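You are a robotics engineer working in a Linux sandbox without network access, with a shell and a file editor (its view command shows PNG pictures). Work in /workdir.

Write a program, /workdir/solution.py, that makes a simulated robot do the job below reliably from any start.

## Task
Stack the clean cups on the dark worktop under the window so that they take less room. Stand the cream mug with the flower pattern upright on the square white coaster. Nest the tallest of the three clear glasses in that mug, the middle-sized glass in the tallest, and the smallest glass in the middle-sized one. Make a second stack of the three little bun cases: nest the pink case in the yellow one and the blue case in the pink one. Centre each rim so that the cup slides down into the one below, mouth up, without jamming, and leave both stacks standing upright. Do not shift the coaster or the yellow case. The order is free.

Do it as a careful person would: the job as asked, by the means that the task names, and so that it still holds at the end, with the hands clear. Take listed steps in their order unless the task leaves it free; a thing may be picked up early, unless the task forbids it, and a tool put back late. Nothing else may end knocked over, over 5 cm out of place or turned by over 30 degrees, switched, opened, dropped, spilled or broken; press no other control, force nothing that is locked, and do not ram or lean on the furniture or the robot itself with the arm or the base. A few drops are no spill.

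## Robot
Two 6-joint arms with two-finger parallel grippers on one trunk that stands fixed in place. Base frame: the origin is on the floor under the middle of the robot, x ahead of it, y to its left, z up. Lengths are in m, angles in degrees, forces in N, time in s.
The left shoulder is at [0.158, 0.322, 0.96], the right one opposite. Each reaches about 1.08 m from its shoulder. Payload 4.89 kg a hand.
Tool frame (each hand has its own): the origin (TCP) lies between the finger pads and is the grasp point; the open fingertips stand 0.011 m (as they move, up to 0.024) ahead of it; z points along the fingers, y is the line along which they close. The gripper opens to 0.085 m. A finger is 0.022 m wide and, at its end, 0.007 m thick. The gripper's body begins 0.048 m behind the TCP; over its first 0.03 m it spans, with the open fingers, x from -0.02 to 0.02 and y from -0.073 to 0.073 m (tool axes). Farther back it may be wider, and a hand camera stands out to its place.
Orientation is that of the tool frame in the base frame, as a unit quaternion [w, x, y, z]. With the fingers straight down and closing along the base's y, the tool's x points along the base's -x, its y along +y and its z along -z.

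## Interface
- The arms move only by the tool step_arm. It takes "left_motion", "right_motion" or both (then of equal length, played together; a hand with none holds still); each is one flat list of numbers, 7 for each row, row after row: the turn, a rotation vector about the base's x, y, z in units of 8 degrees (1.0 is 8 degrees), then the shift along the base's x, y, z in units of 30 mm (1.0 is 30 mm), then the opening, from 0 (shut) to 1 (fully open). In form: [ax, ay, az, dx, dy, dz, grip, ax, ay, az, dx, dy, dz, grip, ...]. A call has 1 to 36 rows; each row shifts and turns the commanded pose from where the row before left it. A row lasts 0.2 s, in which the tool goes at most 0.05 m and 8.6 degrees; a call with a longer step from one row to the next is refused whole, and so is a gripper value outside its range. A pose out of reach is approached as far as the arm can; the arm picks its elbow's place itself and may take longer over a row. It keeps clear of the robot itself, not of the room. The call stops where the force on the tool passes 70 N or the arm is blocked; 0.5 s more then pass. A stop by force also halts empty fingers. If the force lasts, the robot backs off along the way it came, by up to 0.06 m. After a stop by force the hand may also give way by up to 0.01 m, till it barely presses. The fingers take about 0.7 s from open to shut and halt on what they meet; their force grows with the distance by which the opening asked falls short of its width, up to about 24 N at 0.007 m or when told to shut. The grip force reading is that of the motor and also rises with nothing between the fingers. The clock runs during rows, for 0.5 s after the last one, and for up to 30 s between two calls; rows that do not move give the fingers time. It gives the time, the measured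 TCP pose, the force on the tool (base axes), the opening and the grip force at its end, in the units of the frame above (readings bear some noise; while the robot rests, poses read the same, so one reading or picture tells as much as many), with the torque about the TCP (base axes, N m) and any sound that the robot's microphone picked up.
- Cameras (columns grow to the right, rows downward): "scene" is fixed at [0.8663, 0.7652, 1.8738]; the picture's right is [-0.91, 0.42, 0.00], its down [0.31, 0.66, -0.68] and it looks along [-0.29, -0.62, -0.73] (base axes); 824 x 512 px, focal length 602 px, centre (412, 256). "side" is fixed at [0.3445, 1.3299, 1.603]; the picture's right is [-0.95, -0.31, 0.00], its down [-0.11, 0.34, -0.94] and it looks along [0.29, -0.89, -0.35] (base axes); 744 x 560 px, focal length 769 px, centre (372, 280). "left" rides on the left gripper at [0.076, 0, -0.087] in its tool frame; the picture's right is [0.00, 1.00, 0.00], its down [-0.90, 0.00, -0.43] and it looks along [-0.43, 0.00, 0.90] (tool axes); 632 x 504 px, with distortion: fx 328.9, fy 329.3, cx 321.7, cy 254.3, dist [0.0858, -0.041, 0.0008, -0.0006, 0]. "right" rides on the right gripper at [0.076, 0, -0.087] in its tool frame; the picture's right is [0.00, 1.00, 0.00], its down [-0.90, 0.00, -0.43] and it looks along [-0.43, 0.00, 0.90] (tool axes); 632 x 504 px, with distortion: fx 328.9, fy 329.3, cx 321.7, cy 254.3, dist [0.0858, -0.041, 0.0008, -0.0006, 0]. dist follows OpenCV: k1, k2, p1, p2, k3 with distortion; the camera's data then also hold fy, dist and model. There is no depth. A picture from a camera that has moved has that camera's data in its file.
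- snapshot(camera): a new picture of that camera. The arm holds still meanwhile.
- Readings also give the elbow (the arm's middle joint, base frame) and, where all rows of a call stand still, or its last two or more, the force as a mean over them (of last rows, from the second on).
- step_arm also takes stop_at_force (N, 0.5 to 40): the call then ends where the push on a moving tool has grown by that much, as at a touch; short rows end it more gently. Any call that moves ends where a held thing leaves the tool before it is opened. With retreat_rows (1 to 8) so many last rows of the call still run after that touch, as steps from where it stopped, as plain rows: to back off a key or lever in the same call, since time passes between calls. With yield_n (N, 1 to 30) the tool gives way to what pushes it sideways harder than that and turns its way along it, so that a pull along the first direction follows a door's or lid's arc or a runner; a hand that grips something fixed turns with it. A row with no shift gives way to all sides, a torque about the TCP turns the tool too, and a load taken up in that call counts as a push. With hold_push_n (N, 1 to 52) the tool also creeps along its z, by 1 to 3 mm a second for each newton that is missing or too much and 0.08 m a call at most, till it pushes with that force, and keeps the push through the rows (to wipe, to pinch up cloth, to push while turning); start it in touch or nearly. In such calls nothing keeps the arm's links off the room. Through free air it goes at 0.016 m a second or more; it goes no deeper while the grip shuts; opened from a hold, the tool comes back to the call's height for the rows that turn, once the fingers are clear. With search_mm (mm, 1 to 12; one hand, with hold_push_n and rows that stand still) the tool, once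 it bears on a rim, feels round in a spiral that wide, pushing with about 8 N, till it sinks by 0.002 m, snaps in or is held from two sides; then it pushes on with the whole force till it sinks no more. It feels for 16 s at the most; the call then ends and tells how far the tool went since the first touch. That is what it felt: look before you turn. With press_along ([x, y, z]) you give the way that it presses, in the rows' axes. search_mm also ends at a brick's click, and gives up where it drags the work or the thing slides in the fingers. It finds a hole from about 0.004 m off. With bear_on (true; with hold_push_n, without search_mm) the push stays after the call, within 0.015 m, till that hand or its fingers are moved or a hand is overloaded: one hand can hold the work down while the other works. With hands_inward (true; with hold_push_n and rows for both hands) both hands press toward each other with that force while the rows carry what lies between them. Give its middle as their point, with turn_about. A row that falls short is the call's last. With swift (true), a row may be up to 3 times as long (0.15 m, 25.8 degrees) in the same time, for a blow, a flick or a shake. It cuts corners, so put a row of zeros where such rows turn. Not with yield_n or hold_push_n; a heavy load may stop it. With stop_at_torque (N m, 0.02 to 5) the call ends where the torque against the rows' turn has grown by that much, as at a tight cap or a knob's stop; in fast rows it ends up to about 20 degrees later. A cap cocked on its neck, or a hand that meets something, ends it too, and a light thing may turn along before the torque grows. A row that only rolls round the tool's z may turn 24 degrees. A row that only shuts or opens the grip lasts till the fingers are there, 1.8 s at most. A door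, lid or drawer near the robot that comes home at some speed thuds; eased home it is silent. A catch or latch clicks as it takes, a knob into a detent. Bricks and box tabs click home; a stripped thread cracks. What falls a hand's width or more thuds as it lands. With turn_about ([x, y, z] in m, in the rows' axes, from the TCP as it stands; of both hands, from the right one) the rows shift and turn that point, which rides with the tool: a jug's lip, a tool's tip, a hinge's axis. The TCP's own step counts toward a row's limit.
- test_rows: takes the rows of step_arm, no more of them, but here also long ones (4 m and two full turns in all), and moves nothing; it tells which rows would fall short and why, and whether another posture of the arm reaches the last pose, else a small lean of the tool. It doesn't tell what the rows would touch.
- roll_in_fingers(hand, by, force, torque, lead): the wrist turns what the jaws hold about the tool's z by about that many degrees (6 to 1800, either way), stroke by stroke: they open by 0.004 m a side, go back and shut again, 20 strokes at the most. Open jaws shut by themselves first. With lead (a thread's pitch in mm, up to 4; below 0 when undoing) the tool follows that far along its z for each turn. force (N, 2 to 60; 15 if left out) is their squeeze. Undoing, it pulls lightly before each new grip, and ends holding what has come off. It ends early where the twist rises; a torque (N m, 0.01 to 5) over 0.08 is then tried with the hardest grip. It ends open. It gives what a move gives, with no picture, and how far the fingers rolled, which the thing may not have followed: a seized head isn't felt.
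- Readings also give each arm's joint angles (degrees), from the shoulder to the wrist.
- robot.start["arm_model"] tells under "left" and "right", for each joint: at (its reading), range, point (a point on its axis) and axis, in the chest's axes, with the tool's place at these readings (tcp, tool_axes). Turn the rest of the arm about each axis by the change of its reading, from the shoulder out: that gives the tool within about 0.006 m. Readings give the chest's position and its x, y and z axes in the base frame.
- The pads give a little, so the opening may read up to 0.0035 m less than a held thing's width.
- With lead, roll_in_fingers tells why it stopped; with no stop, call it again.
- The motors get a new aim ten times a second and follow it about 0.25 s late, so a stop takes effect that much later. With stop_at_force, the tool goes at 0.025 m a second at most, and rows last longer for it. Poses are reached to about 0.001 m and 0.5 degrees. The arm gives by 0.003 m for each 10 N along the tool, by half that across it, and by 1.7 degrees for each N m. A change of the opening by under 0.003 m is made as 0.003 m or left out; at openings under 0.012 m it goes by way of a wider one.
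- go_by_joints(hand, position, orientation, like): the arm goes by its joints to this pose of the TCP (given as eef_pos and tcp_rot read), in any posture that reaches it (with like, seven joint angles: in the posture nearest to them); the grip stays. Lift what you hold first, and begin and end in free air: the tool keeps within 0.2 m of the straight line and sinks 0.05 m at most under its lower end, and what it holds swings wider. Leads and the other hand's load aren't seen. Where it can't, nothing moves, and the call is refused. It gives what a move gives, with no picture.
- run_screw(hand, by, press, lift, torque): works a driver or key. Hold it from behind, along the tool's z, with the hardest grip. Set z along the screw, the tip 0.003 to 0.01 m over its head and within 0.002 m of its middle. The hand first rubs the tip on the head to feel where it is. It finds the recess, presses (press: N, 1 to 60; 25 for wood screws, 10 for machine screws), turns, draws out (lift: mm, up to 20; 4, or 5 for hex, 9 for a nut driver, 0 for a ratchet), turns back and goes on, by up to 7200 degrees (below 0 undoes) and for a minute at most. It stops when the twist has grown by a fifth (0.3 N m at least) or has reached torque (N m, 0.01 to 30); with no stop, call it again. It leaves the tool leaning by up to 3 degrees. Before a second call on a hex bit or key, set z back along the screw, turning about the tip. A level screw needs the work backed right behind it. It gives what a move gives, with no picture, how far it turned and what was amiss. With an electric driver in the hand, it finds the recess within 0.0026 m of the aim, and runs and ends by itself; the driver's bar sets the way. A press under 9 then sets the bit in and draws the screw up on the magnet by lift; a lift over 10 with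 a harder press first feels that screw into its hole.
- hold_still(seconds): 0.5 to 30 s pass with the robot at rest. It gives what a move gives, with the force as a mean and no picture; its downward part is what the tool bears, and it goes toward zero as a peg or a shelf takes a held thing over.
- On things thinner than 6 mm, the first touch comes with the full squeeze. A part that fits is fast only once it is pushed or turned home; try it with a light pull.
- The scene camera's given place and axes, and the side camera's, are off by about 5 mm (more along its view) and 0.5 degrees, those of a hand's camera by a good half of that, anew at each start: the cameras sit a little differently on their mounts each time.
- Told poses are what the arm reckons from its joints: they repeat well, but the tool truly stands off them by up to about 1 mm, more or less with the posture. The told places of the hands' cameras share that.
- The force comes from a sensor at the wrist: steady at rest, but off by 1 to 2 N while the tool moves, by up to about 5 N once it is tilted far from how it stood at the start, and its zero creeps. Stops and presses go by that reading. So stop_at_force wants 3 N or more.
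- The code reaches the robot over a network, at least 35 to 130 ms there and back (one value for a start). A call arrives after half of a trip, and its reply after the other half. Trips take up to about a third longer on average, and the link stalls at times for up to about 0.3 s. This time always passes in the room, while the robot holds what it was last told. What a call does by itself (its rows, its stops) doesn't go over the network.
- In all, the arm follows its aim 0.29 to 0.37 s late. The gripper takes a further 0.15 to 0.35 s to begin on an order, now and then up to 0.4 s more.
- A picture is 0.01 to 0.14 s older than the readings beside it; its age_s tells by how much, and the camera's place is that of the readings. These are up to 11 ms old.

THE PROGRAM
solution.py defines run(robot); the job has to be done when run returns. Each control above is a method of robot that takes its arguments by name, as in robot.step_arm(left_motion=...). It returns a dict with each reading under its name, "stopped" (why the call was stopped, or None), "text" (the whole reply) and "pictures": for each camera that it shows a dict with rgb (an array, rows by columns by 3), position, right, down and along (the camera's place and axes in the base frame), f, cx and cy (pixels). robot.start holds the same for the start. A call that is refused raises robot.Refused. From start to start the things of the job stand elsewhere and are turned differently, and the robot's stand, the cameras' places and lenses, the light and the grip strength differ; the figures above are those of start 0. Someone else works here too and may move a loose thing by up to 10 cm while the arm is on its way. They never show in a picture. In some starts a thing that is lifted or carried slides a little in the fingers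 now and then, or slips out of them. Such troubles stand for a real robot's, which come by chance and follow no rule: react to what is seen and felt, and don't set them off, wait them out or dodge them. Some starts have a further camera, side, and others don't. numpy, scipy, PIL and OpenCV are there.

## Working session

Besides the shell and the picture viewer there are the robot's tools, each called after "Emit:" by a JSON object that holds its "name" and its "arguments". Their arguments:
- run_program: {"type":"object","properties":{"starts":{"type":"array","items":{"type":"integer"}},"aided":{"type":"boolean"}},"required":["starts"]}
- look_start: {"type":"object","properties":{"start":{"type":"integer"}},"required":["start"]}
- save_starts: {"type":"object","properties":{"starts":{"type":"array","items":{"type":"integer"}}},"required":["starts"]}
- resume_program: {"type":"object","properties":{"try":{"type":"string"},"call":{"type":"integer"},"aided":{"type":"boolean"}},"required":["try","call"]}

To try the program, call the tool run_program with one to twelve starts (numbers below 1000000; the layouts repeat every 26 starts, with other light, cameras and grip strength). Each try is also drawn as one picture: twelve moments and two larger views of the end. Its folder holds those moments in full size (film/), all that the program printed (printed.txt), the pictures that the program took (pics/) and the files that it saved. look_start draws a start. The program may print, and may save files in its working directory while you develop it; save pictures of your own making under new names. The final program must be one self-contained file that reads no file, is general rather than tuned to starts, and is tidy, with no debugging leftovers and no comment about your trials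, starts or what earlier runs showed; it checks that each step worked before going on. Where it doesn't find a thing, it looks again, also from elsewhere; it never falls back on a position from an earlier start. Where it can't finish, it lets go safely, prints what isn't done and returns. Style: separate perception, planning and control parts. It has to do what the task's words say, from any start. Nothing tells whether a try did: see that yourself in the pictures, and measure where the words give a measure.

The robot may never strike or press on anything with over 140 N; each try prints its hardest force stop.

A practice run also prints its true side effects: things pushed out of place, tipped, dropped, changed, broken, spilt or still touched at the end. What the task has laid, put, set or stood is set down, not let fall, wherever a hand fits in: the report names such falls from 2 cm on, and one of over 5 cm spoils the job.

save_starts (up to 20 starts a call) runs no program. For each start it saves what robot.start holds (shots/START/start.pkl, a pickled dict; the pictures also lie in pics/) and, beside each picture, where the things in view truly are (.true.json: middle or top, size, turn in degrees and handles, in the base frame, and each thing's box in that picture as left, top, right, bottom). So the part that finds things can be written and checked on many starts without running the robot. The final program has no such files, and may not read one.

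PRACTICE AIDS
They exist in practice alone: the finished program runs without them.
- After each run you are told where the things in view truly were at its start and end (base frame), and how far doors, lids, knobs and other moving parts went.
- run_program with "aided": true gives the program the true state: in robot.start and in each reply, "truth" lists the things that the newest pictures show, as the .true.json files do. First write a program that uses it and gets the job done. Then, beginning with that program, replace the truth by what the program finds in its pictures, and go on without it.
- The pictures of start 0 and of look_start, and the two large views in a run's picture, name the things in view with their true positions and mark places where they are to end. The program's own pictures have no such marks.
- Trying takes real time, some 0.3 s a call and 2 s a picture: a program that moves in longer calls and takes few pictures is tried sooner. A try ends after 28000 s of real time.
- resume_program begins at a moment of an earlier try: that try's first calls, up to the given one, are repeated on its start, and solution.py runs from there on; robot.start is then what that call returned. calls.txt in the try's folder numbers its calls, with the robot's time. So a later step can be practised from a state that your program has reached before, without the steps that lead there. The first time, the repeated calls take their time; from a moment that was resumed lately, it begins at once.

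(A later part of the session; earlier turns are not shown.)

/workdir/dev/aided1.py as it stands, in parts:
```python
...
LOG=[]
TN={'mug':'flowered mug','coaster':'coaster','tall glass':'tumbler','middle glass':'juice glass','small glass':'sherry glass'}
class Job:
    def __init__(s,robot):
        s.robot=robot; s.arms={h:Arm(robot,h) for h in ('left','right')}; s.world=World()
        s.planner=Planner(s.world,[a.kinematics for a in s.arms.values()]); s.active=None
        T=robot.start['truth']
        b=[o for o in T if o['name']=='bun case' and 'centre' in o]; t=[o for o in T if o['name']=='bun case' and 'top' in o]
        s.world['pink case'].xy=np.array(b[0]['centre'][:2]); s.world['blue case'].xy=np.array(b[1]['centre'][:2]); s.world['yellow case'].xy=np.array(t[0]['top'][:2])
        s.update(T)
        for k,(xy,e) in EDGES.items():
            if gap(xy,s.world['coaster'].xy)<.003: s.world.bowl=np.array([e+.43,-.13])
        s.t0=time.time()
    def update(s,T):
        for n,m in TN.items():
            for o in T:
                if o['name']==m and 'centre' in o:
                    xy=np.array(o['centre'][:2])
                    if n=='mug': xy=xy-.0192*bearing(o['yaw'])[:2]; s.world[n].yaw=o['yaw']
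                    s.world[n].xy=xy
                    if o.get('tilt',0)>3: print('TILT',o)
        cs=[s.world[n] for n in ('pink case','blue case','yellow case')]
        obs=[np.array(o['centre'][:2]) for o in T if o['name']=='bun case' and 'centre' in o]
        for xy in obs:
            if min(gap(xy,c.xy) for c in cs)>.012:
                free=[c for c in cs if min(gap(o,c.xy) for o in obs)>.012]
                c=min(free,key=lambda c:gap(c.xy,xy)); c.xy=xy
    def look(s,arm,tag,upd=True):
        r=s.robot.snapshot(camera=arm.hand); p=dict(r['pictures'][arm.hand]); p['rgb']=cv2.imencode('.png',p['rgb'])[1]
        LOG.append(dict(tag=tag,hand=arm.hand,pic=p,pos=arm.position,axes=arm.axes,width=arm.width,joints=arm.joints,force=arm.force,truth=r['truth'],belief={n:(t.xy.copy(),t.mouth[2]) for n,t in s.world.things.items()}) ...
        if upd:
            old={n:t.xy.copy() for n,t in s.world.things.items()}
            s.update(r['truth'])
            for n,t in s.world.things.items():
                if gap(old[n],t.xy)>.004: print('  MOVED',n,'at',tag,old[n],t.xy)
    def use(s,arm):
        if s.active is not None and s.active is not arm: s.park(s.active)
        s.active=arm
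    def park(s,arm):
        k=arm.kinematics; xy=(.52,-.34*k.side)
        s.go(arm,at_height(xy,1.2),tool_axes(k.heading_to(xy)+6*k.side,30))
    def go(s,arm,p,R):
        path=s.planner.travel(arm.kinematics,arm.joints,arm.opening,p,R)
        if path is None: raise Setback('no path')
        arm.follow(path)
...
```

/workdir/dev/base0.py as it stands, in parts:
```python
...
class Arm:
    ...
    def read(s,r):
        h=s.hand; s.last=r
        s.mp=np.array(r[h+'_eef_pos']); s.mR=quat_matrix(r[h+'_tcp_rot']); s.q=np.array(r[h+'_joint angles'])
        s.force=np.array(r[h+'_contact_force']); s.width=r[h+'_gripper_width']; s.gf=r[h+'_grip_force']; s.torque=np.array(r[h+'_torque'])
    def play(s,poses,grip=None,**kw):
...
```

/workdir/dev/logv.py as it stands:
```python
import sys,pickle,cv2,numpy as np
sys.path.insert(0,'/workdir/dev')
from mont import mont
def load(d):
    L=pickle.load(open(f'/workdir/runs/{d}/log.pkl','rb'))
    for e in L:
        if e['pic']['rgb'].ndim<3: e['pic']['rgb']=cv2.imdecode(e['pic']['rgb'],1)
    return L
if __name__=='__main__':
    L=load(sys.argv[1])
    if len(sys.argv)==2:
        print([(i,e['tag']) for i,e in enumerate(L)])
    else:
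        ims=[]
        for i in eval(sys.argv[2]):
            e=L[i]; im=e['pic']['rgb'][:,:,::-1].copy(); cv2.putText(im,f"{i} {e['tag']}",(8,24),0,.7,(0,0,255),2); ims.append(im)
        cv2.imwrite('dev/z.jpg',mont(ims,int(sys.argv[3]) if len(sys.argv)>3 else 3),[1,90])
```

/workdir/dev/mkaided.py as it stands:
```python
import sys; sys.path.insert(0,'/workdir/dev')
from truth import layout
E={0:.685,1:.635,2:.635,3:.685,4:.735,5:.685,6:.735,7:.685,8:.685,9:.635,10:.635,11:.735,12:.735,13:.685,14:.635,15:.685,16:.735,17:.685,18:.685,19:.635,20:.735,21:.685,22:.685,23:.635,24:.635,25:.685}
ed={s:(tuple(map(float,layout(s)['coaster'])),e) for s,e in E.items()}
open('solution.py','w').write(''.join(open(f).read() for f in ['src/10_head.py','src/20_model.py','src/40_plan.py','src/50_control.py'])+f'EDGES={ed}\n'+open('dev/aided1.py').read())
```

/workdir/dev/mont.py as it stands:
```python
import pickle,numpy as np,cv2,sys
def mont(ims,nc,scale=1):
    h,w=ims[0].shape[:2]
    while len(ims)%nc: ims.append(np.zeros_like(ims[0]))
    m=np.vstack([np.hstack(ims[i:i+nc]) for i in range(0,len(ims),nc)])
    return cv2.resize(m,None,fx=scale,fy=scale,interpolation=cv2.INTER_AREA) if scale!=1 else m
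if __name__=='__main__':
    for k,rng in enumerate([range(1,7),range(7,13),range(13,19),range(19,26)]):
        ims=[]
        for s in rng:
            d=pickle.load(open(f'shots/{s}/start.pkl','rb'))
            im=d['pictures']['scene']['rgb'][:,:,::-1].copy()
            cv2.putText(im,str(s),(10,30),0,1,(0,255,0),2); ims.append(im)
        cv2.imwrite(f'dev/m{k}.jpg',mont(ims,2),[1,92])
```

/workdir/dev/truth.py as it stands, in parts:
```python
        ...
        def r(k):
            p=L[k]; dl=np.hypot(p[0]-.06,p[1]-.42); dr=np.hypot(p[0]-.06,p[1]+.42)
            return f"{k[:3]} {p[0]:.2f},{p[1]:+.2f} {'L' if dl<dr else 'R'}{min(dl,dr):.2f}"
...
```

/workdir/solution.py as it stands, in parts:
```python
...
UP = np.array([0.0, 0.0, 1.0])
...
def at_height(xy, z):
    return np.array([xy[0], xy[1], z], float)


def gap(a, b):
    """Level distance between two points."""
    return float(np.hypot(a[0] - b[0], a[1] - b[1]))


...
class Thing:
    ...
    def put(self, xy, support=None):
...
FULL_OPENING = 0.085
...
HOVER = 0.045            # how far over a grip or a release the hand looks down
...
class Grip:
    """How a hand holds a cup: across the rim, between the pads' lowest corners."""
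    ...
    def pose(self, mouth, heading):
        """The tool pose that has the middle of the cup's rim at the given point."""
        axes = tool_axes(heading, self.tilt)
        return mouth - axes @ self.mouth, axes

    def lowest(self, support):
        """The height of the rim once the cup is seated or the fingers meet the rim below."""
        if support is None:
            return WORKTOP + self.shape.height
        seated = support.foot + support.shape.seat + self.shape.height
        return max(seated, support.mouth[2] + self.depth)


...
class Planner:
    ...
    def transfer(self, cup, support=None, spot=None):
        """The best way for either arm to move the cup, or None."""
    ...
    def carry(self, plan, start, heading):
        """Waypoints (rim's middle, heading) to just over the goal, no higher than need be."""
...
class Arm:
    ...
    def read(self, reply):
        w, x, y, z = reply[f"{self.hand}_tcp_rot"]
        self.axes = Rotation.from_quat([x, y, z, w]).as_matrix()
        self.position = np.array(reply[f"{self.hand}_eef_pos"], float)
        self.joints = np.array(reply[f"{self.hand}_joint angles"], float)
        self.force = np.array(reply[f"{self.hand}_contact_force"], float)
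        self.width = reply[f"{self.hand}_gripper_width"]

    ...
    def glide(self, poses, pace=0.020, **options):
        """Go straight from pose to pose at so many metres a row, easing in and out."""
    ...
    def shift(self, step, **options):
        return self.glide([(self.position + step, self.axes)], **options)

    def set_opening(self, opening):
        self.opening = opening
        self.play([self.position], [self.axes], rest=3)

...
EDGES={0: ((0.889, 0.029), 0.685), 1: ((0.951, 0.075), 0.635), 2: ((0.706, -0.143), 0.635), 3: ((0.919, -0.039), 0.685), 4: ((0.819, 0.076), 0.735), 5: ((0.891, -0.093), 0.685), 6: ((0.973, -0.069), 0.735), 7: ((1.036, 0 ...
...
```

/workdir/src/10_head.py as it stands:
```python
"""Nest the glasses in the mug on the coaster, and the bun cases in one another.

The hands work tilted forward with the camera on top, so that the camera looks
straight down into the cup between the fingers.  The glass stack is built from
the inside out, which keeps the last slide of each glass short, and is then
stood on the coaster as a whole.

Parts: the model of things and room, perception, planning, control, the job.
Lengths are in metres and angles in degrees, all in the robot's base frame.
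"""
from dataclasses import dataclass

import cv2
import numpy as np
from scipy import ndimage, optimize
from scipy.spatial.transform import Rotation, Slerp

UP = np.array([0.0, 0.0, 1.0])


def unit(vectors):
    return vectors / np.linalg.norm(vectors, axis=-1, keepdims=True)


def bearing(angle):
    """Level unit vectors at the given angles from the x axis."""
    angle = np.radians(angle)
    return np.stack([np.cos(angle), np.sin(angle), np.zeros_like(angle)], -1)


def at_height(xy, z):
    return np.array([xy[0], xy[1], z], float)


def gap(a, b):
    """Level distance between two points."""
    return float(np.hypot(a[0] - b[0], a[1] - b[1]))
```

```bash
cd /workdir; python - <<'E'
s=open('dev/aided1.py').read()
s=s.replace("""                c=min(free,key=lambda c:gap(c.xy,xy)); c.xy=xy""","""                if free: c=min(free,key=lambda c:gap(c.xy,xy)); c.xy=xy
            else: min(cs,key=lambda c:gap(c.xy,xy)).xy=xy""")
open('dev/aided1.py','w').write(s)
E
cat > dev/exp2.py <<'E'

def tr(name): return [o for o in LOG[-1]['truth'] if o['name']==name and 'centre' in o]
def near(xy): return [(o['centre'],o['yaw'],o['tilt']) for o in tr('bun case') if gap(o['centre'],xy)<.03]
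def run(robot):
    np.set_printoptions(precision=4,suppress=True)
    j=Job(robot); W=j.world
    k=list(EDGES)[int(np.argmin([gap(xy,W['coaster'].xy) for xy,e in EDGES.values()]))]
    widths={1:(.058,.056,.054),21:(.057,.053,.050),3:(.055,.048,.042)}[k]
    try:
        for a,b in (('pink case','yellow case'),('blue case','pink case')):
            cup,sup=W[a],W[b]; pl=j.planner.transfer(cup,sup); arm=j.arms[pl.arm.hand]; j.use(arm); g=Grip(cup.shape,pl.grip.tilt,.009); pl.grip=g
            arm.opening=FULL_OPENING
            j.go(arm,*g.pose(cup.mouth+HOVER*UP,pl.pick_heading)); j.look(arm,'hover:'+a); j.look(arm,'hover:'+a)
            for w in (widths if a=='pink case' else widths[1:2]):
                arm.opening=.082; arm.glide([g.pose(cup.mouth,pl.pick_heading)])
                arm.set_opening(w); r=robot.hold_still(seconds=.5); j.look(arm,f'shut:{w}',False)
                arm.shift(.02*UP,pace=.008); j.look(arm,f'held:{w}',False)
                print(a,w,'read',arm.width,'gf',r[arm.hand+'_grip_force'],near(cup.xy))
                if w!=widths[-1] and a=='pink case':
                    arm.shift(-.02*UP,pace=.008); arm.set_opening(.082); j.look(arm,'back')
            path=j.planner.carry(pl,arm.position+arm.axes@g.mouth,pl.pick_heading)
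            arm.glide([g.pose(*p) for p in path]); j.look(arm,'over',False); print('  over',near(sup.xy))
            low=g.lowest(sup)
            hit=arm.glide([g.pose(at_height(sup.xy,low+.004),pl.place_heading)],touch=4.5); j.look(arm,'near',False); print('  near',hit,near(sup.xy),arm.force)
            hit=arm.glide([g.pose(at_height(sup.xy,low-.002),pl.place_heading)],touch=3,pace=.002); j.look(arm,'down',False)
            print('  down',hit,np.round((arm.position+arm.axes@g.mouth)[2]-low,4),near(sup.xy),arm.force,arm.width)
            arm.set_opening(.082); cup.put(sup.xy,sup); arm.shift(HOVER*UP); j.look(arm,'after',False); print('  after',near(sup.xy))
        cup,sup=W['small glass'],W['middle glass']; pl=j.planner.transfer(cup,sup); arm=j.arms[pl.arm.hand]; j.use(arm); g=Grip(cup.shape,pl.grip.tilt,.007 if k!=21 else .011); pl.grip=g
        arm.opening=FULL_OPENING
        j.go(arm,*g.pose(at_height(sup.xy,g.lowest(sup)+HOVER),pl.place_heading)); j.look(arm,'target'); j.look(arm,'target'); yj=tr('juice glass')[0]['yaw']
        j.go(arm,*g.pose(cup.mouth+HOVER*UP,pl.pick_heading)); j.look(arm,'hover'); j.look(arm,'hover'); ys=tr('sherry glass')[0]['yaw']
        arm.opening=g.wide; arm.glide([g.pose(cup.mouth,pl.pick_heading)]); arm.set_opening(.042); arm.shift(.012*UP)
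        P=360/14; rel=ys+pl.place_heading-pl.pick_heading-yj
        pl.place_heading+=(P/2-rel+P/2)%P-P/2
        path=j.planner.carry(pl,arm.position+arm.axes@g.mouth,pl.pick_heading); arm.glide([g.pose(*p) for p in path])
        h=pl.place_heading
        def st(): 
            a,b=tr('sherry glass')[0],tr('juice glass')[0]; return a['centre'],a['tilt'],b['centre'],'rel',round((a['yaw']-b['yaw'])%P,1)
        for n in range(5):
            low=g.lowest(sup)
            hit=arm.glide([g.pose(at_height(sup.xy,low+.006),h)],touch=4.5,rest=0)
            if not hit: hit=arm.glide([g.pose(at_height(sup.xy,low-.003),h)],touch=3,pace=.002)
            j.look(arm,'down',False); print('sherry down',hit,np.round((arm.position+arm.axes@g.mouth)[2]-low,4),st())
            arm.set_opening(g.wide); j.look(arm,'open',False); print('   open',st())
            z=tr('sherry glass')[0]['centre'][2]
            if z<.958: break
            arm.shift(HOVER*UP); j.look(arm,'stuck',False)
            g=Grip(cup.shape,g.tilt,z+.035-.99-.002)
            arm.glide([g.pose(at_height(sup.xy,z+.035),h)],touch=4); arm.set_opening(.042); arm.shift(.008*UP); j.look(arm,'regrip',False); print('   regrip',arm.width,st())
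            h+=2.5; arm.glide([g.pose(at_height(sup.xy,z+.043),h)])
        arm.shift(HOVER*UP); j.look(arm,'after',False); j.park(arm)
    finally:
        pickle.dump(LOG,open('log.pkl','wb'))
E
python dev/mkaided.py; cat dev/exp2.py >> solution.py; python -c "import ast;ast.parse(open('solution.py').read())"
```

```text
(no output)
```

Emit:
{"name": "run_program", "arguments": {"starts": [1,21,3], "aided": true}}

```text
start 1: the program ran to its end; ended at 155 s after 121 calls; force stops 0; side effects: none; picture: runs/005_start1/film.png
truly, at the start (base frame, m): flowered mug middle [0.864, 0.244, 0.959], turned 139.0 degrees; coaster middle [0.951, 0.075, 0.912], turned -85.0 degrees; tumbler middle [0.79, 0.07, 0.96], turned -62.0 degrees; sill mug top [0.878, 0.232, 0.916], turned 139.0 degrees; juice glass middle [0.904, -0.046, 0.95], turned 84.0 degrees; tumbler top [0.79, 0.07, 0.919], turned -62.0 degrees; sherry glass middle [0.806, -0.221, 0.945], turned -162.0 degrees; juice glass top [0.904, -0.046, 0.919], turned 84.0 degrees; bun case middle [0.925, -0.313, 0.926], turned -39.0 degrees; bun case top [0.692, -0.282, 0.914], turned 138.0 degrees; bun case middle [0.755, -0.128, 0.926], turned -73.0 degrees; bun case top [0.925, -0.313, 0.914], turned -39.0 degrees
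truly, at the end (base frame, m): flowered mug middle [0.864, 0.244, 0.959], turned 139.0 degrees; coaster middle [0.951, 0.075, 0.912], turned -85.0 degrees; tumbler middle [0.79, 0.07, 0.96], turned -62.0 degrees; sill mug top [0.878, 0.232, 0.916], turned 139.0 degrees; juice glass middle [0.902, -0.045, 0.95], turned 81.0 degrees; tumbler top [0.79, 0.07, 0.919], turned -62.0 degrees; sherry glass middle [0.902, -0.045, 0.955], turned -151.0 degrees; juice glass top [0.902, -0.045, 0.919], turned 81.0 degrees; bun case middle [0.691, -0.282, 0.938], turned -44.0 degrees; bun case top [0.691, -0.282, 0.914], turned 138.0 degrees; bun case middle [0.691, -0.282, 0.951], turned -91.0 degrees; bun case top [0.691, -0.282, 0.927], turned -44.0 degrees; microwave start button middle [0.724, -0.482, 1.341], slid to -0.0 (shut 0.0, open 0.002); microwave stop button middle [0.768, -0.482, 1.341], slid to -0.0 (shut 0.0, open 0.002); bun case middle [0.691, -0.282, 0.926], turned 138.0 degrees; microwave time dial middle [0.746, -0.473, 1.437], turned to 0.0 degrees (shut 0.0, open 330.0)
truly, parts that move: washing machine start button slides from 0 (shut) to 2 (open) mm: -0 at the start, -0 to -0 on the way, -0 at the end; washing machine power button slides from 0 (shut) to 2 (open) mm: -0 at the start, -0 to -0 on the way, -0 at the end; washing machine program dial turns from 0 (shut) to 315 (open) degrees: -0 at the start, -0 to -0 on the way, -0 at the end; microwave start button slides from 0 (shut) to 2 (open) mm: -0 at the start, -0 to -0 on the way, -0 at the end; microwave stop button slides from 0 (shut) to 2 (open) mm: -0 at the start, -0 to -0 on the way, -0 at the end; microwave time dial turns from 0 (shut) to 330 (open) degrees: 0 at the start, 0 to 0 on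 the way, 0 at the end
pink case 0.058 read 0.0584 gf 1.1 [([0.925, -0.312, 0.941], -39.0, 0)]
pink case 0.056 read 0.0568 gf 0.6 [([0.924, -0.313, 0.941], -41.0, 1)]
pink case 0.054 read 0.0541 gf 1.4 [([0.924, -0.313, 0.943], -44.0, 0)]
  over [([0.692, -0.281, 0.967], -42.0, 0), ([0.692, -0.282, 0.926], 138.0, 0)]
  near False [([0.692, -0.282, 0.942], -43.0, 1), ([0.692, -0.282, 0.926], 138.0, 0)] [-0.2 -0.7  0.5]
  down True 0.0008 [([0.692, -0.282, 0.938], -44.0, 2), ([0.692, -0.282, 0.926], 138.0, 0)] [ 0.  -0.3  0.7] 0.0659
  after [([0.692, -0.282, 0.938], -44.0, 2), ([0.692, -0.282, 0.926], 138.0, 0)]
blue case 0.056 read 0.0563 gf 0.6 [([0.755, -0.128, 0.945], -75.0, 0)]
  over [([0.692, -0.282, 0.938], -44.0, 2), ([0.692, -0.282, 0.981], -89.0, 1), ([0.692, -0.282, 0.926], 138.0, 0)]
  near False [([0.692, -0.282, 0.938], -44.0, 2), ([0.691, -0.282, 0.955], -90.0, 1), ([0.692, -0.282, 0.926], 138.0, 0)] [-0.1 -0.5  0.6]
  down True 0.0005 [([0.691, -0.282, 0.938], -44.0, 2), ([0.691, -0.282, 0.951], -91.0, 1), ([0.691, -0.282, 0.926], 138.0, 0)] [ 0.1 -0.3  0.9] 0.0656
  after [([0.691, -0.282, 0.938], -44.0, 2), ([0.691, -0.282, 0.951], -91.0, 1), ([0.691, -0.282, 0.926], 138.0, 0)]
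sherry down True 0.0024 ([0.903, -0.046, 0.964], 1, [0.903, -0.046, 0.95], 'rel', 13.1)
   open ([0.903, -0.046, 0.964], 1, [0.903, -0.046, 0.95], 'rel', 13.1)
   regrip 0.0499 ([0.903, -0.046, 0.972], 1, [0.903, -0.045, 0.95], 'rel', 13.1)
sherry down True 0.0014 ([0.903, -0.045, 0.963], 1, [0.903, -0.045, 0.95], 'rel', 16.1)
   open ([0.903, -0.045, 0.963], 1, [0.903, -0.045, 0.95], 'rel', 16.1)
   regrip 0.0499 ([0.903, -0.046, 0.971], 1, [0.902, -0.045, 0.95], 'rel', 17.1)
sherry down True 0.0004 ([0.903, -0.046, 0.962], 1, [0.903, -0.045, 0.95], 'rel', 19.1)
   open ([0.902, -0.045, 0.962], 0, [0.902, -0.045, 0.95], 'rel', 19.1)
   regrip 0.0499 ([0.902, -0.045, 0.969], 0, [0.902, -0.045, 0.95], 'rel', 19.1)
sherry down True -0.0001 ([0.902, -0.045, 0.959], 0, [0.902, -0.045, 0.95], 'rel', 22.1)
   open ([0.902, -0.045, 0.959], 0, [0.902, -0.045, 0.95], 'rel', 22.1)
   regrip 0.0424 ([0.902, -0.045, 0.955], 0, [0.902, -0.045, 0.95], 'rel', 25.1)
sherry down True 0.0008 ([0.902, -0.045, 0.955], 0, [0.902, -0.045, 0.95], 'rel', 25.1)
   open ([0.902, -0.045, 0.955], 0, [0.902, -0.045, 0.95], 'rel', 25.1)

start 21: the program ran to its end; ended at 170 s after 128 calls; force stops 0; side effects: none; picture: runs/005_start21/film.png
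truly, at the start (base frame, m): flowered mug middle [0.798, 0.137, 0.959], turned -158.0 degrees; coaster middle [1.044, 0.059, 0.912], turned -88.0 degrees; tumbler middle [0.809, 0.318, 0.96], turned -104.0 degrees; sill mug top [0.815, 0.144, 0.916], turned -158.0 degrees; juice glass middle [0.801, -0.073, 0.95], turned 32.0 degrees; tumbler top [0.809, 0.318, 0.919], turned -104.0 degrees; sherry glass middle [0.799, 0.004, 0.945], turned 93.0 degrees; juice glass top [0.801, -0.073, 0.919], turned 32.0 degrees; bun case middle [0.964, -0.326, 0.926], turned 91.0 degrees; bun case top [0.809, -0.38, 0.914], turned 25.0 degrees; bun case middle [0.892, -0.181, 0.926], turned -111.0 degrees; bun case top [0.964, -0.326, 0.914], turned 91.0 degrees
truly, at the end (base frame, m): flowered mug middle [0.798, 0.137, 0.959], turned -158.0 degrees; coaster middle [1.044, 0.059, 0.912], turned -88.0 degrees; tumbler middle [0.809, 0.318, 0.96], turned -104.0 degrees; sill mug top [0.815, 0.144, 0.916], turned -158.0 degrees; juice glass middle [0.801, -0.071, 0.95], turned 31.0 degrees; tumbler top [0.809, 0.318, 0.919], turned -104.0 degrees; sherry glass middle [0.801, -0.07, 0.958], turned 106.0 degrees; juice glass top [0.801, -0.071, 0.919], turned 31.0 degrees; bun case middle [0.808, -0.38, 0.938], turned 81.0 degrees; bun case top [0.808, -0.38, 0.914], turned 26.0 degrees; bun case middle [0.808, -0.38, 0.952], turned -124.0 degrees; bun case top [0.808, -0.38, 0.926], turned 81.0 degrees; microwave time dial middle [0.796, -0.473, 1.437], turned to 0.0 degrees (shut 0.0, open 330.0); bun case middle [0.808, -0.38, 0.926], turned 26.0 degrees
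truly, parts that move: washing machine start button slides from 0 (shut) to 2 (open) mm: -0 at the start, -0 to -0 on the way, -0 at the end; washing machine power button slides from 0 (shut) to 2 (open) mm: -0 at the start, -0 to -0 on the way, -0 at the end; microwave time dial turns from 0 (shut) to 330 (open) degrees: 0 at the start, 0 to 0 on the way, 0 at the end; washing machine program dial turns from 0 (shut) to 315 (open) degrees: -0 at the start, -0 to -0 on the way, -0 at the end; washing machine soap drawer slides from 0 (shut) to 200 (open) mm: 0 at the start, 0 to 0 on the way, 0 at the end
pink case 0.057 read 0.0576 gf 0.6 [([0.965, -0.326, 0.946], 90.0, 1)]
pink case 0.053 read 0.054 gf 1.1 [([0.965, -0.324, 0.945], 89.0, 1)]
pink case 0.05 read 0.0504 gf 1.5 [([0.967, -0.324, 0.945], 89.0, 1)]
  over [([0.809, -0.379, 0.968], 86.0, 1), ([0.809, -0.38, 0.926], 25.0, 0)]
  near False [([0.809, -0.38, 0.942], 83.0, 2), ([0.809, -0.38, 0.926], 25.0, 0)] [-1.3  1.1  0.4]
  down True 0.0008 [([0.808, -0.38, 0.939], 83.0, 2), ([0.808, -0.38, 0.926], 26.0, 0)] [-1.1  1.   0.3] 0.0648
  after [([0.808, -0.38, 0.938], 81.0, 1), ([0.808, -0.38, 0.926], 26.0, 0)]
blue case 0.053 read 0.0531 gf 1.5 [([0.893, -0.181, 0.945], -110.0, 0)]
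  over [([0.808, -0.38, 0.938], 81.0, 1), ([0.809, -0.381, 0.982], -123.0, 0), ([0.808, -0.38, 0.926], 26.0, 0)]
  near False [([0.808, -0.38, 0.938], 81.0, 1), ([0.807, -0.38, 0.957], -124.0, 0), ([0.808, -0.38, 0.926], 26.0, 0)] [-0.5  0.9 -0.1]
  down False -0.0015 [([0.807, -0.38, 0.938], 81.0, 1), ([0.807, -0.38, 0.952], -124.0, 0), ([0.808, -0.38, 0.926], 26.0, 1)] [0.1 1.5 2.9] 0.0675
  after [([0.808, -0.38, 0.938], 81.0, 0), ([0.808, -0.38, 0.952], -124.0, 2), ([0.808, -0.38, 0.926], 26.0, 0)]
sherry down True -0.0005 ([0.8, -0.073, 0.966], 1, [0.8, -0.073, 0.95], 'rel', 12.6)
   open ([0.8, -0.073, 0.964], 0, [0.8, -0.073, 0.95], 'rel', 12.6)
   regrip 0.0495 ([0.8, -0.073, 0.971], 1, [0.801, -0.073, 0.957], 'rel', 12.6)
sherry down True 0.002 ([0.801, -0.073, 0.964], 1, [0.801, -0.073, 0.95], 'rel', 15.6)
   open ([0.801, -0.073, 0.964], 1, [0.801, -0.073, 0.95], 'rel', 15.6)
   regrip 0.0495 ([0.8, -0.073, 0.972], 1, [0.799, -0.073, 0.95], 'rel', 15.6)
sherry down True 0.0005 ([0.8, -0.073, 0.962], 1, [0.8, -0.073, 0.95], 'rel', 18.6)
   open ([0.8, -0.072, 0.962], 1, [0.8, -0.073, 0.95], 'rel', 18.6)
   regrip 0.0492 ([0.799, -0.073, 0.969], 1, [0.8, -0.073, 0.95], 'rel', 18.6)
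sherry down False -0.0002 ([0.8, -0.073, 0.96], 1, [0.8, -0.073, 0.95], 'rel', 21.6)
   open ([0.8, -0.073, 0.96], 0, [0.8, -0.073, 0.95], 'rel', 21.6)
   regrip 0.0492 ([0.801, -0.073, 0.968], 0, [0.801, -0.072, 0.95], 'rel', 22.6)
sherry down True 0.0009 ([0.801, -0.07, 0.958], 1, [0.801, -0.071, 0.95], 'rel', 23.6)
   open ([0.801, -0.07, 0.958], 0, [0.801, -0.071, 0.95], 'rel', 23.6)
   regrip 0.042 ([0.801, -0.07, 0.958], 0, [0.801, -0.071, 0.95], 'rel', 23.6)

start 3: the program ran to its end; ended at 142 s after 109 calls; force stops 0; side effects: none; picture: runs/005_start3/film.png
truly, at the start (base frame, m): flowered mug middle [1.04, 0.123, 0.959], turned -84.0 degrees; coaster middle [0.919, -0.039, 0.912], turned -1.0 degrees; tumbler middle [0.805, 0.225, 0.96], turned -162.0 degrees; sill mug top [1.038, 0.142, 0.916], turned -84.0 degrees; juice glass middle [0.812, -0.019, 0.95], turned 2.0 degrees; tumbler top [0.805, 0.225, 0.919], turned -162.0 degrees; sherry glass middle [0.79, -0.144, 0.945], turned -118.0 degrees; juice glass top [0.812, -0.019, 0.919], turned 2.0 degrees; bun case middle [0.892, -0.34, 0.926], turned -143.0 degrees; bun case top [0.749, -0.332, 0.914], turned -82.0 degrees; bun case middle [0.927, -0.164, 0.926], turned -19.0 degrees; bun case top [0.892, -0.34, 0.914], turned -143.0 degrees; microwave start button middle [0.774, -0.482, 1.341], slid to -0.0 (shut 0.0, open 0.002); bun case middle [0.749, -0.332, 0.926], turned -82.0 degrees; microwave stop button middle [0.818, -0.482, 1.341], slid to -0.0 (shut 0.0, open 0.002); microwave time dial middle [0.796, -0.473, 1.437], turned to 0.0 degrees (shut 0.0, open 330.0)
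truly, at the end (base frame, m): flowered mug middle [1.04, 0.123, 0.959], turned -84.0 degrees; coaster middle [0.919, -0.039, 0.912], turned -1.0 degrees; tumbler middle [0.805, 0.225, 0.96], turned -162.0 degrees; sill mug top [1.038, 0.142, 0.916], turned -84.0 degrees; juice glass middle [0.814, -0.019, 0.95], turned 0.0 degrees; tumbler top [0.805, 0.225, 0.919], turned -162.0 degrees; sherry glass middle [0.814, -0.019, 0.955], turned -103.0 degrees; juice glass top [0.814, -0.019, 0.919], turned 0.0 degrees; bun case middle [0.748, -0.332, 0.939], turned -150.0 degrees; bun case top [0.748, -0.332, 0.914], turned -82.0 degrees; bun case middle [0.748, -0.332, 0.954], turned -37.0 degrees; bun case top [0.747, -0.332, 0.928], turned -150.0 degrees; microwave start button middle [0.774, -0.482, 1.341], slid to -0.0 (shut 0.0, open 0.002); microwave stop button middle [0.818, -0.482, 1.341], slid to -0.0 (shut 0.0, open 0.002); bun case middle [0.748, -0.332, 0.926], turned -82.0 degrees; microwave time dial middle [0.796, -0.473, 1.437], turned to 0.0 degrees (shut 0.0, open 330.0)
truly, parts that move: microwave start button slides from 0 (shut) to 2 (open) mm: -0 at the start, -0 to -0 on the way, -0 at the end; microwave stop button slides from 0 (shut) to 2 (open) mm: -0 at the start, -0 to -0 on the way, -0 at the end; microwave time dial turns from 0 (shut) to 330 (open) degrees: 0 at the start, 0 to 0 on the way, 0 at the end; washing machine start button slides from 0 (shut) to 2 (open) mm: -0 at the start, -0 to -0 on the way, -0 at the end; washing machine power button slides from 0 (shut) to 2 (open) mm: -0 at the start, -0 to -0 on the way, -0 at the end; washing machine program dial turns from 0 (shut) to 315 (open) degrees: -0 at the start, -0 to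 -0 on the way, -0 at the end; washing machine soap drawer slides from 0 (shut) to 200 (open) mm: 0 at the start, 0 to 0 on the way, 0 at the end
  MOVED pink case at hover:pink case [ 0.892 -0.34 ] [ 0.946 -0.287]
pink case 0.055 read 0.0555 gf 0.2 [([0.946, -0.287, 0.946], -147.0, 0)]
pink case 0.048 read 0.0488 gf 1.3 [([0.947, -0.287, 0.944], -147.0, 0)]
pink case 0.042 read 0.042 gf 1.9 [([0.948, -0.287, 0.945], -147.0, 0)]
  over [([0.75, -0.331, 0.969], -150.0, 0), ([0.749, -0.332, 0.926], -82.0, 0)]
  near False [([0.748, -0.332, 0.944], -150.0, 0), ([0.749, -0.332, 0.926], -82.0, 0)] [ 0.8 -0.5  0.6]
  down True -0.0005 [([0.747, -0.332, 0.94], -150.0, 0), ([0.748, -0.332, 0.926], -82.0, 1)] [ 0.3 -0.2  0.1] 0.0628
  after [([0.748, -0.332, 0.94], -150.0, 1), ([0.748, -0.332, 0.926], -82.0, 0)]
blue case 0.048 read 0.0476 gf 1.7 [([0.927, -0.164, 0.945], -19.0, 0)]
  over [([0.748, -0.332, 0.94], -150.0, 1), ([0.749, -0.331, 0.981], -36.0, 0), ([0.748, -0.332, 0.926], -82.0, 0)]
  near False [([0.748, -0.332, 0.94], -150.0, 1), ([0.746, -0.332, 0.957], -37.0, 0), ([0.748, -0.332, 0.926], -82.0, 0)] [ 0.1 -0.6 -0.1]
  down True 0.0004 [([0.747, -0.332, 0.94], -150.0, 1), ([0.746, -0.332, 0.954], -37.0, 0), ([0.747, -0.332, 0.926], -82.0, 2)] [ 1.4 -1.2  0.8] 0.0677
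  after [([0.748, -0.332, 0.939], -150.0, 1), ([0.748, -0.332, 0.954], -37.0, 2), ([0.748, -0.332, 0.926], -82.0, 0)]
sherry down True 0.0019 ([0.814, -0.019, 0.964], 1, [0.813, -0.019, 0.95], 'rel', 14.6)
   open ([0.813, -0.019, 0.964], 0, [0.813, -0.019, 0.95], 'rel', 14.6)
   regrip 0.0488 ([0.814, -0.019, 0.972], 0, [0.813, -0.018, 0.95], 'rel', 14.6)
sherry down True 0.0016 ([0.813, -0.019, 0.963], 0, [0.813, -0.019, 0.95], 'rel', 17.6)
   open ([0.814, -0.019, 0.963], 0, [0.814, -0.019, 0.95], 'rel', 17.6)
   regrip 0.0488 ([0.814, -0.019, 0.971], 0, [0.814, -0.019, 0.95], 'rel', 17.6)
sherry down True 0.0009 ([0.814, -0.019, 0.961], 1, [0.814, -0.019, 0.95], 'rel', 19.6)
   open ([0.814, -0.019, 0.961], 0, [0.814, -0.019, 0.95], 'rel', 19.6)
   regrip 0.0488 ([0.813, -0.019, 0.969], 1, [0.814, -0.019, 0.95], 'rel', 19.6)
sherry down True -0.0006 ([0.814, -0.019, 0.959], 1, [0.814, -0.019, 0.95], 'rel', 23.6)
   open ([0.814, -0.019, 0.955], 0, [0.814, -0.019, 0.95], 'rel', 25.6)
```

```bash
cd /workdir; python dev/logv.py 005_start3; python dev/logv.py 005_start3 "[5,6,9,10,11,12,13,16,17,18,19,20]" 4; python - <<'E'
import cv2
m=cv2.imread('/workdir/dev/z.jpg')
import numpy as np
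t=[m[r*504+200:r*504+504,c*632+130:c*632+510] for r in range(3) for c in range(4)]
cv2.imwrite('/workdir/dev/z.jpg',np.vstack([np.hstack(t[i:i+4]) for i in (0,4,8)]))
E
```

```text
[(0, 'hover:pink case'), (1, 'hover:pink case'), (2, 'shut:0.055'), (3, 'held:0.055'), (4, 'back'), (5, 'shut:0.048'), (6, 'held:0.048'), (7, 'back'), (8, 'shut:0.042'), (9, 'held:0.042'), (10, 'over'), (11, 'near'), (12, 'down'), (13, 'after'), (14, 'hover:blue case'), (15, 'hover:blue case'), (16, 'shut:0.048'), (17, 'held:0.048'), (18, 'over'), (19, 'near'), (20, 'down'), (21, 'after'), (22, 'target'), (23, 'target'), (24, 'hover'), (25, 'hover'), (26, 'down'), (27, 'open'), (28, 'stuck'), (29, 'regrip'), (30, 'down'), (31, 'open'), (32, 'stuck'), (33, 'regrip'), (34, 'down'), (35, 'open'), (36, 'stuck'), (37, 'regrip'), (38, 'down'), (39, 'open'), (40, 'after')]
```

View /workdir/dev/z.jpg

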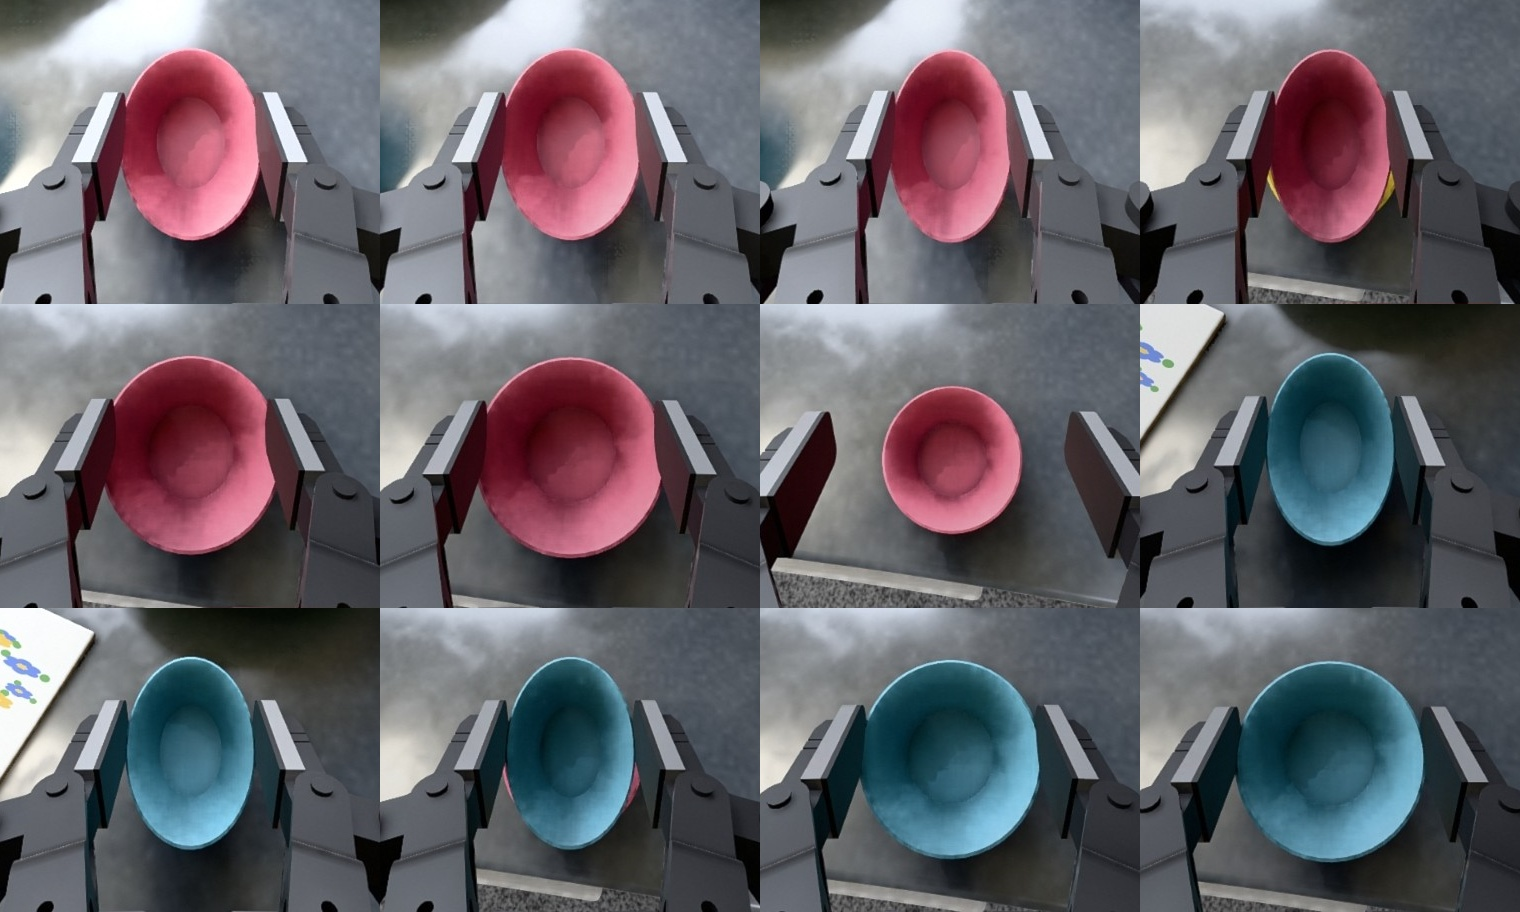

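```bash
cd /workdir; python dev/logv.py 004_start1 "[0,1,2,3,4,5,6,7]" 3; cp dev/z.jpg dev/za.jpg; cat > dev/q.py <<'E'
import sys; sys.path.insert(0,'dev')
from logv import *
ims=[]
for s in range(0,24,2):
    d=pickle.load(open(f'shots/{s}/start.pkl','rb'))
    ims.append(d['pictures']['left' if s%4 else 'right']['rgb'][285:465,90:550,::-1])
cv2.imwrite('dev/zb.jpg',mont(ims,3,1.3))
E
python dev/q.py
```

```text
(no output)
```

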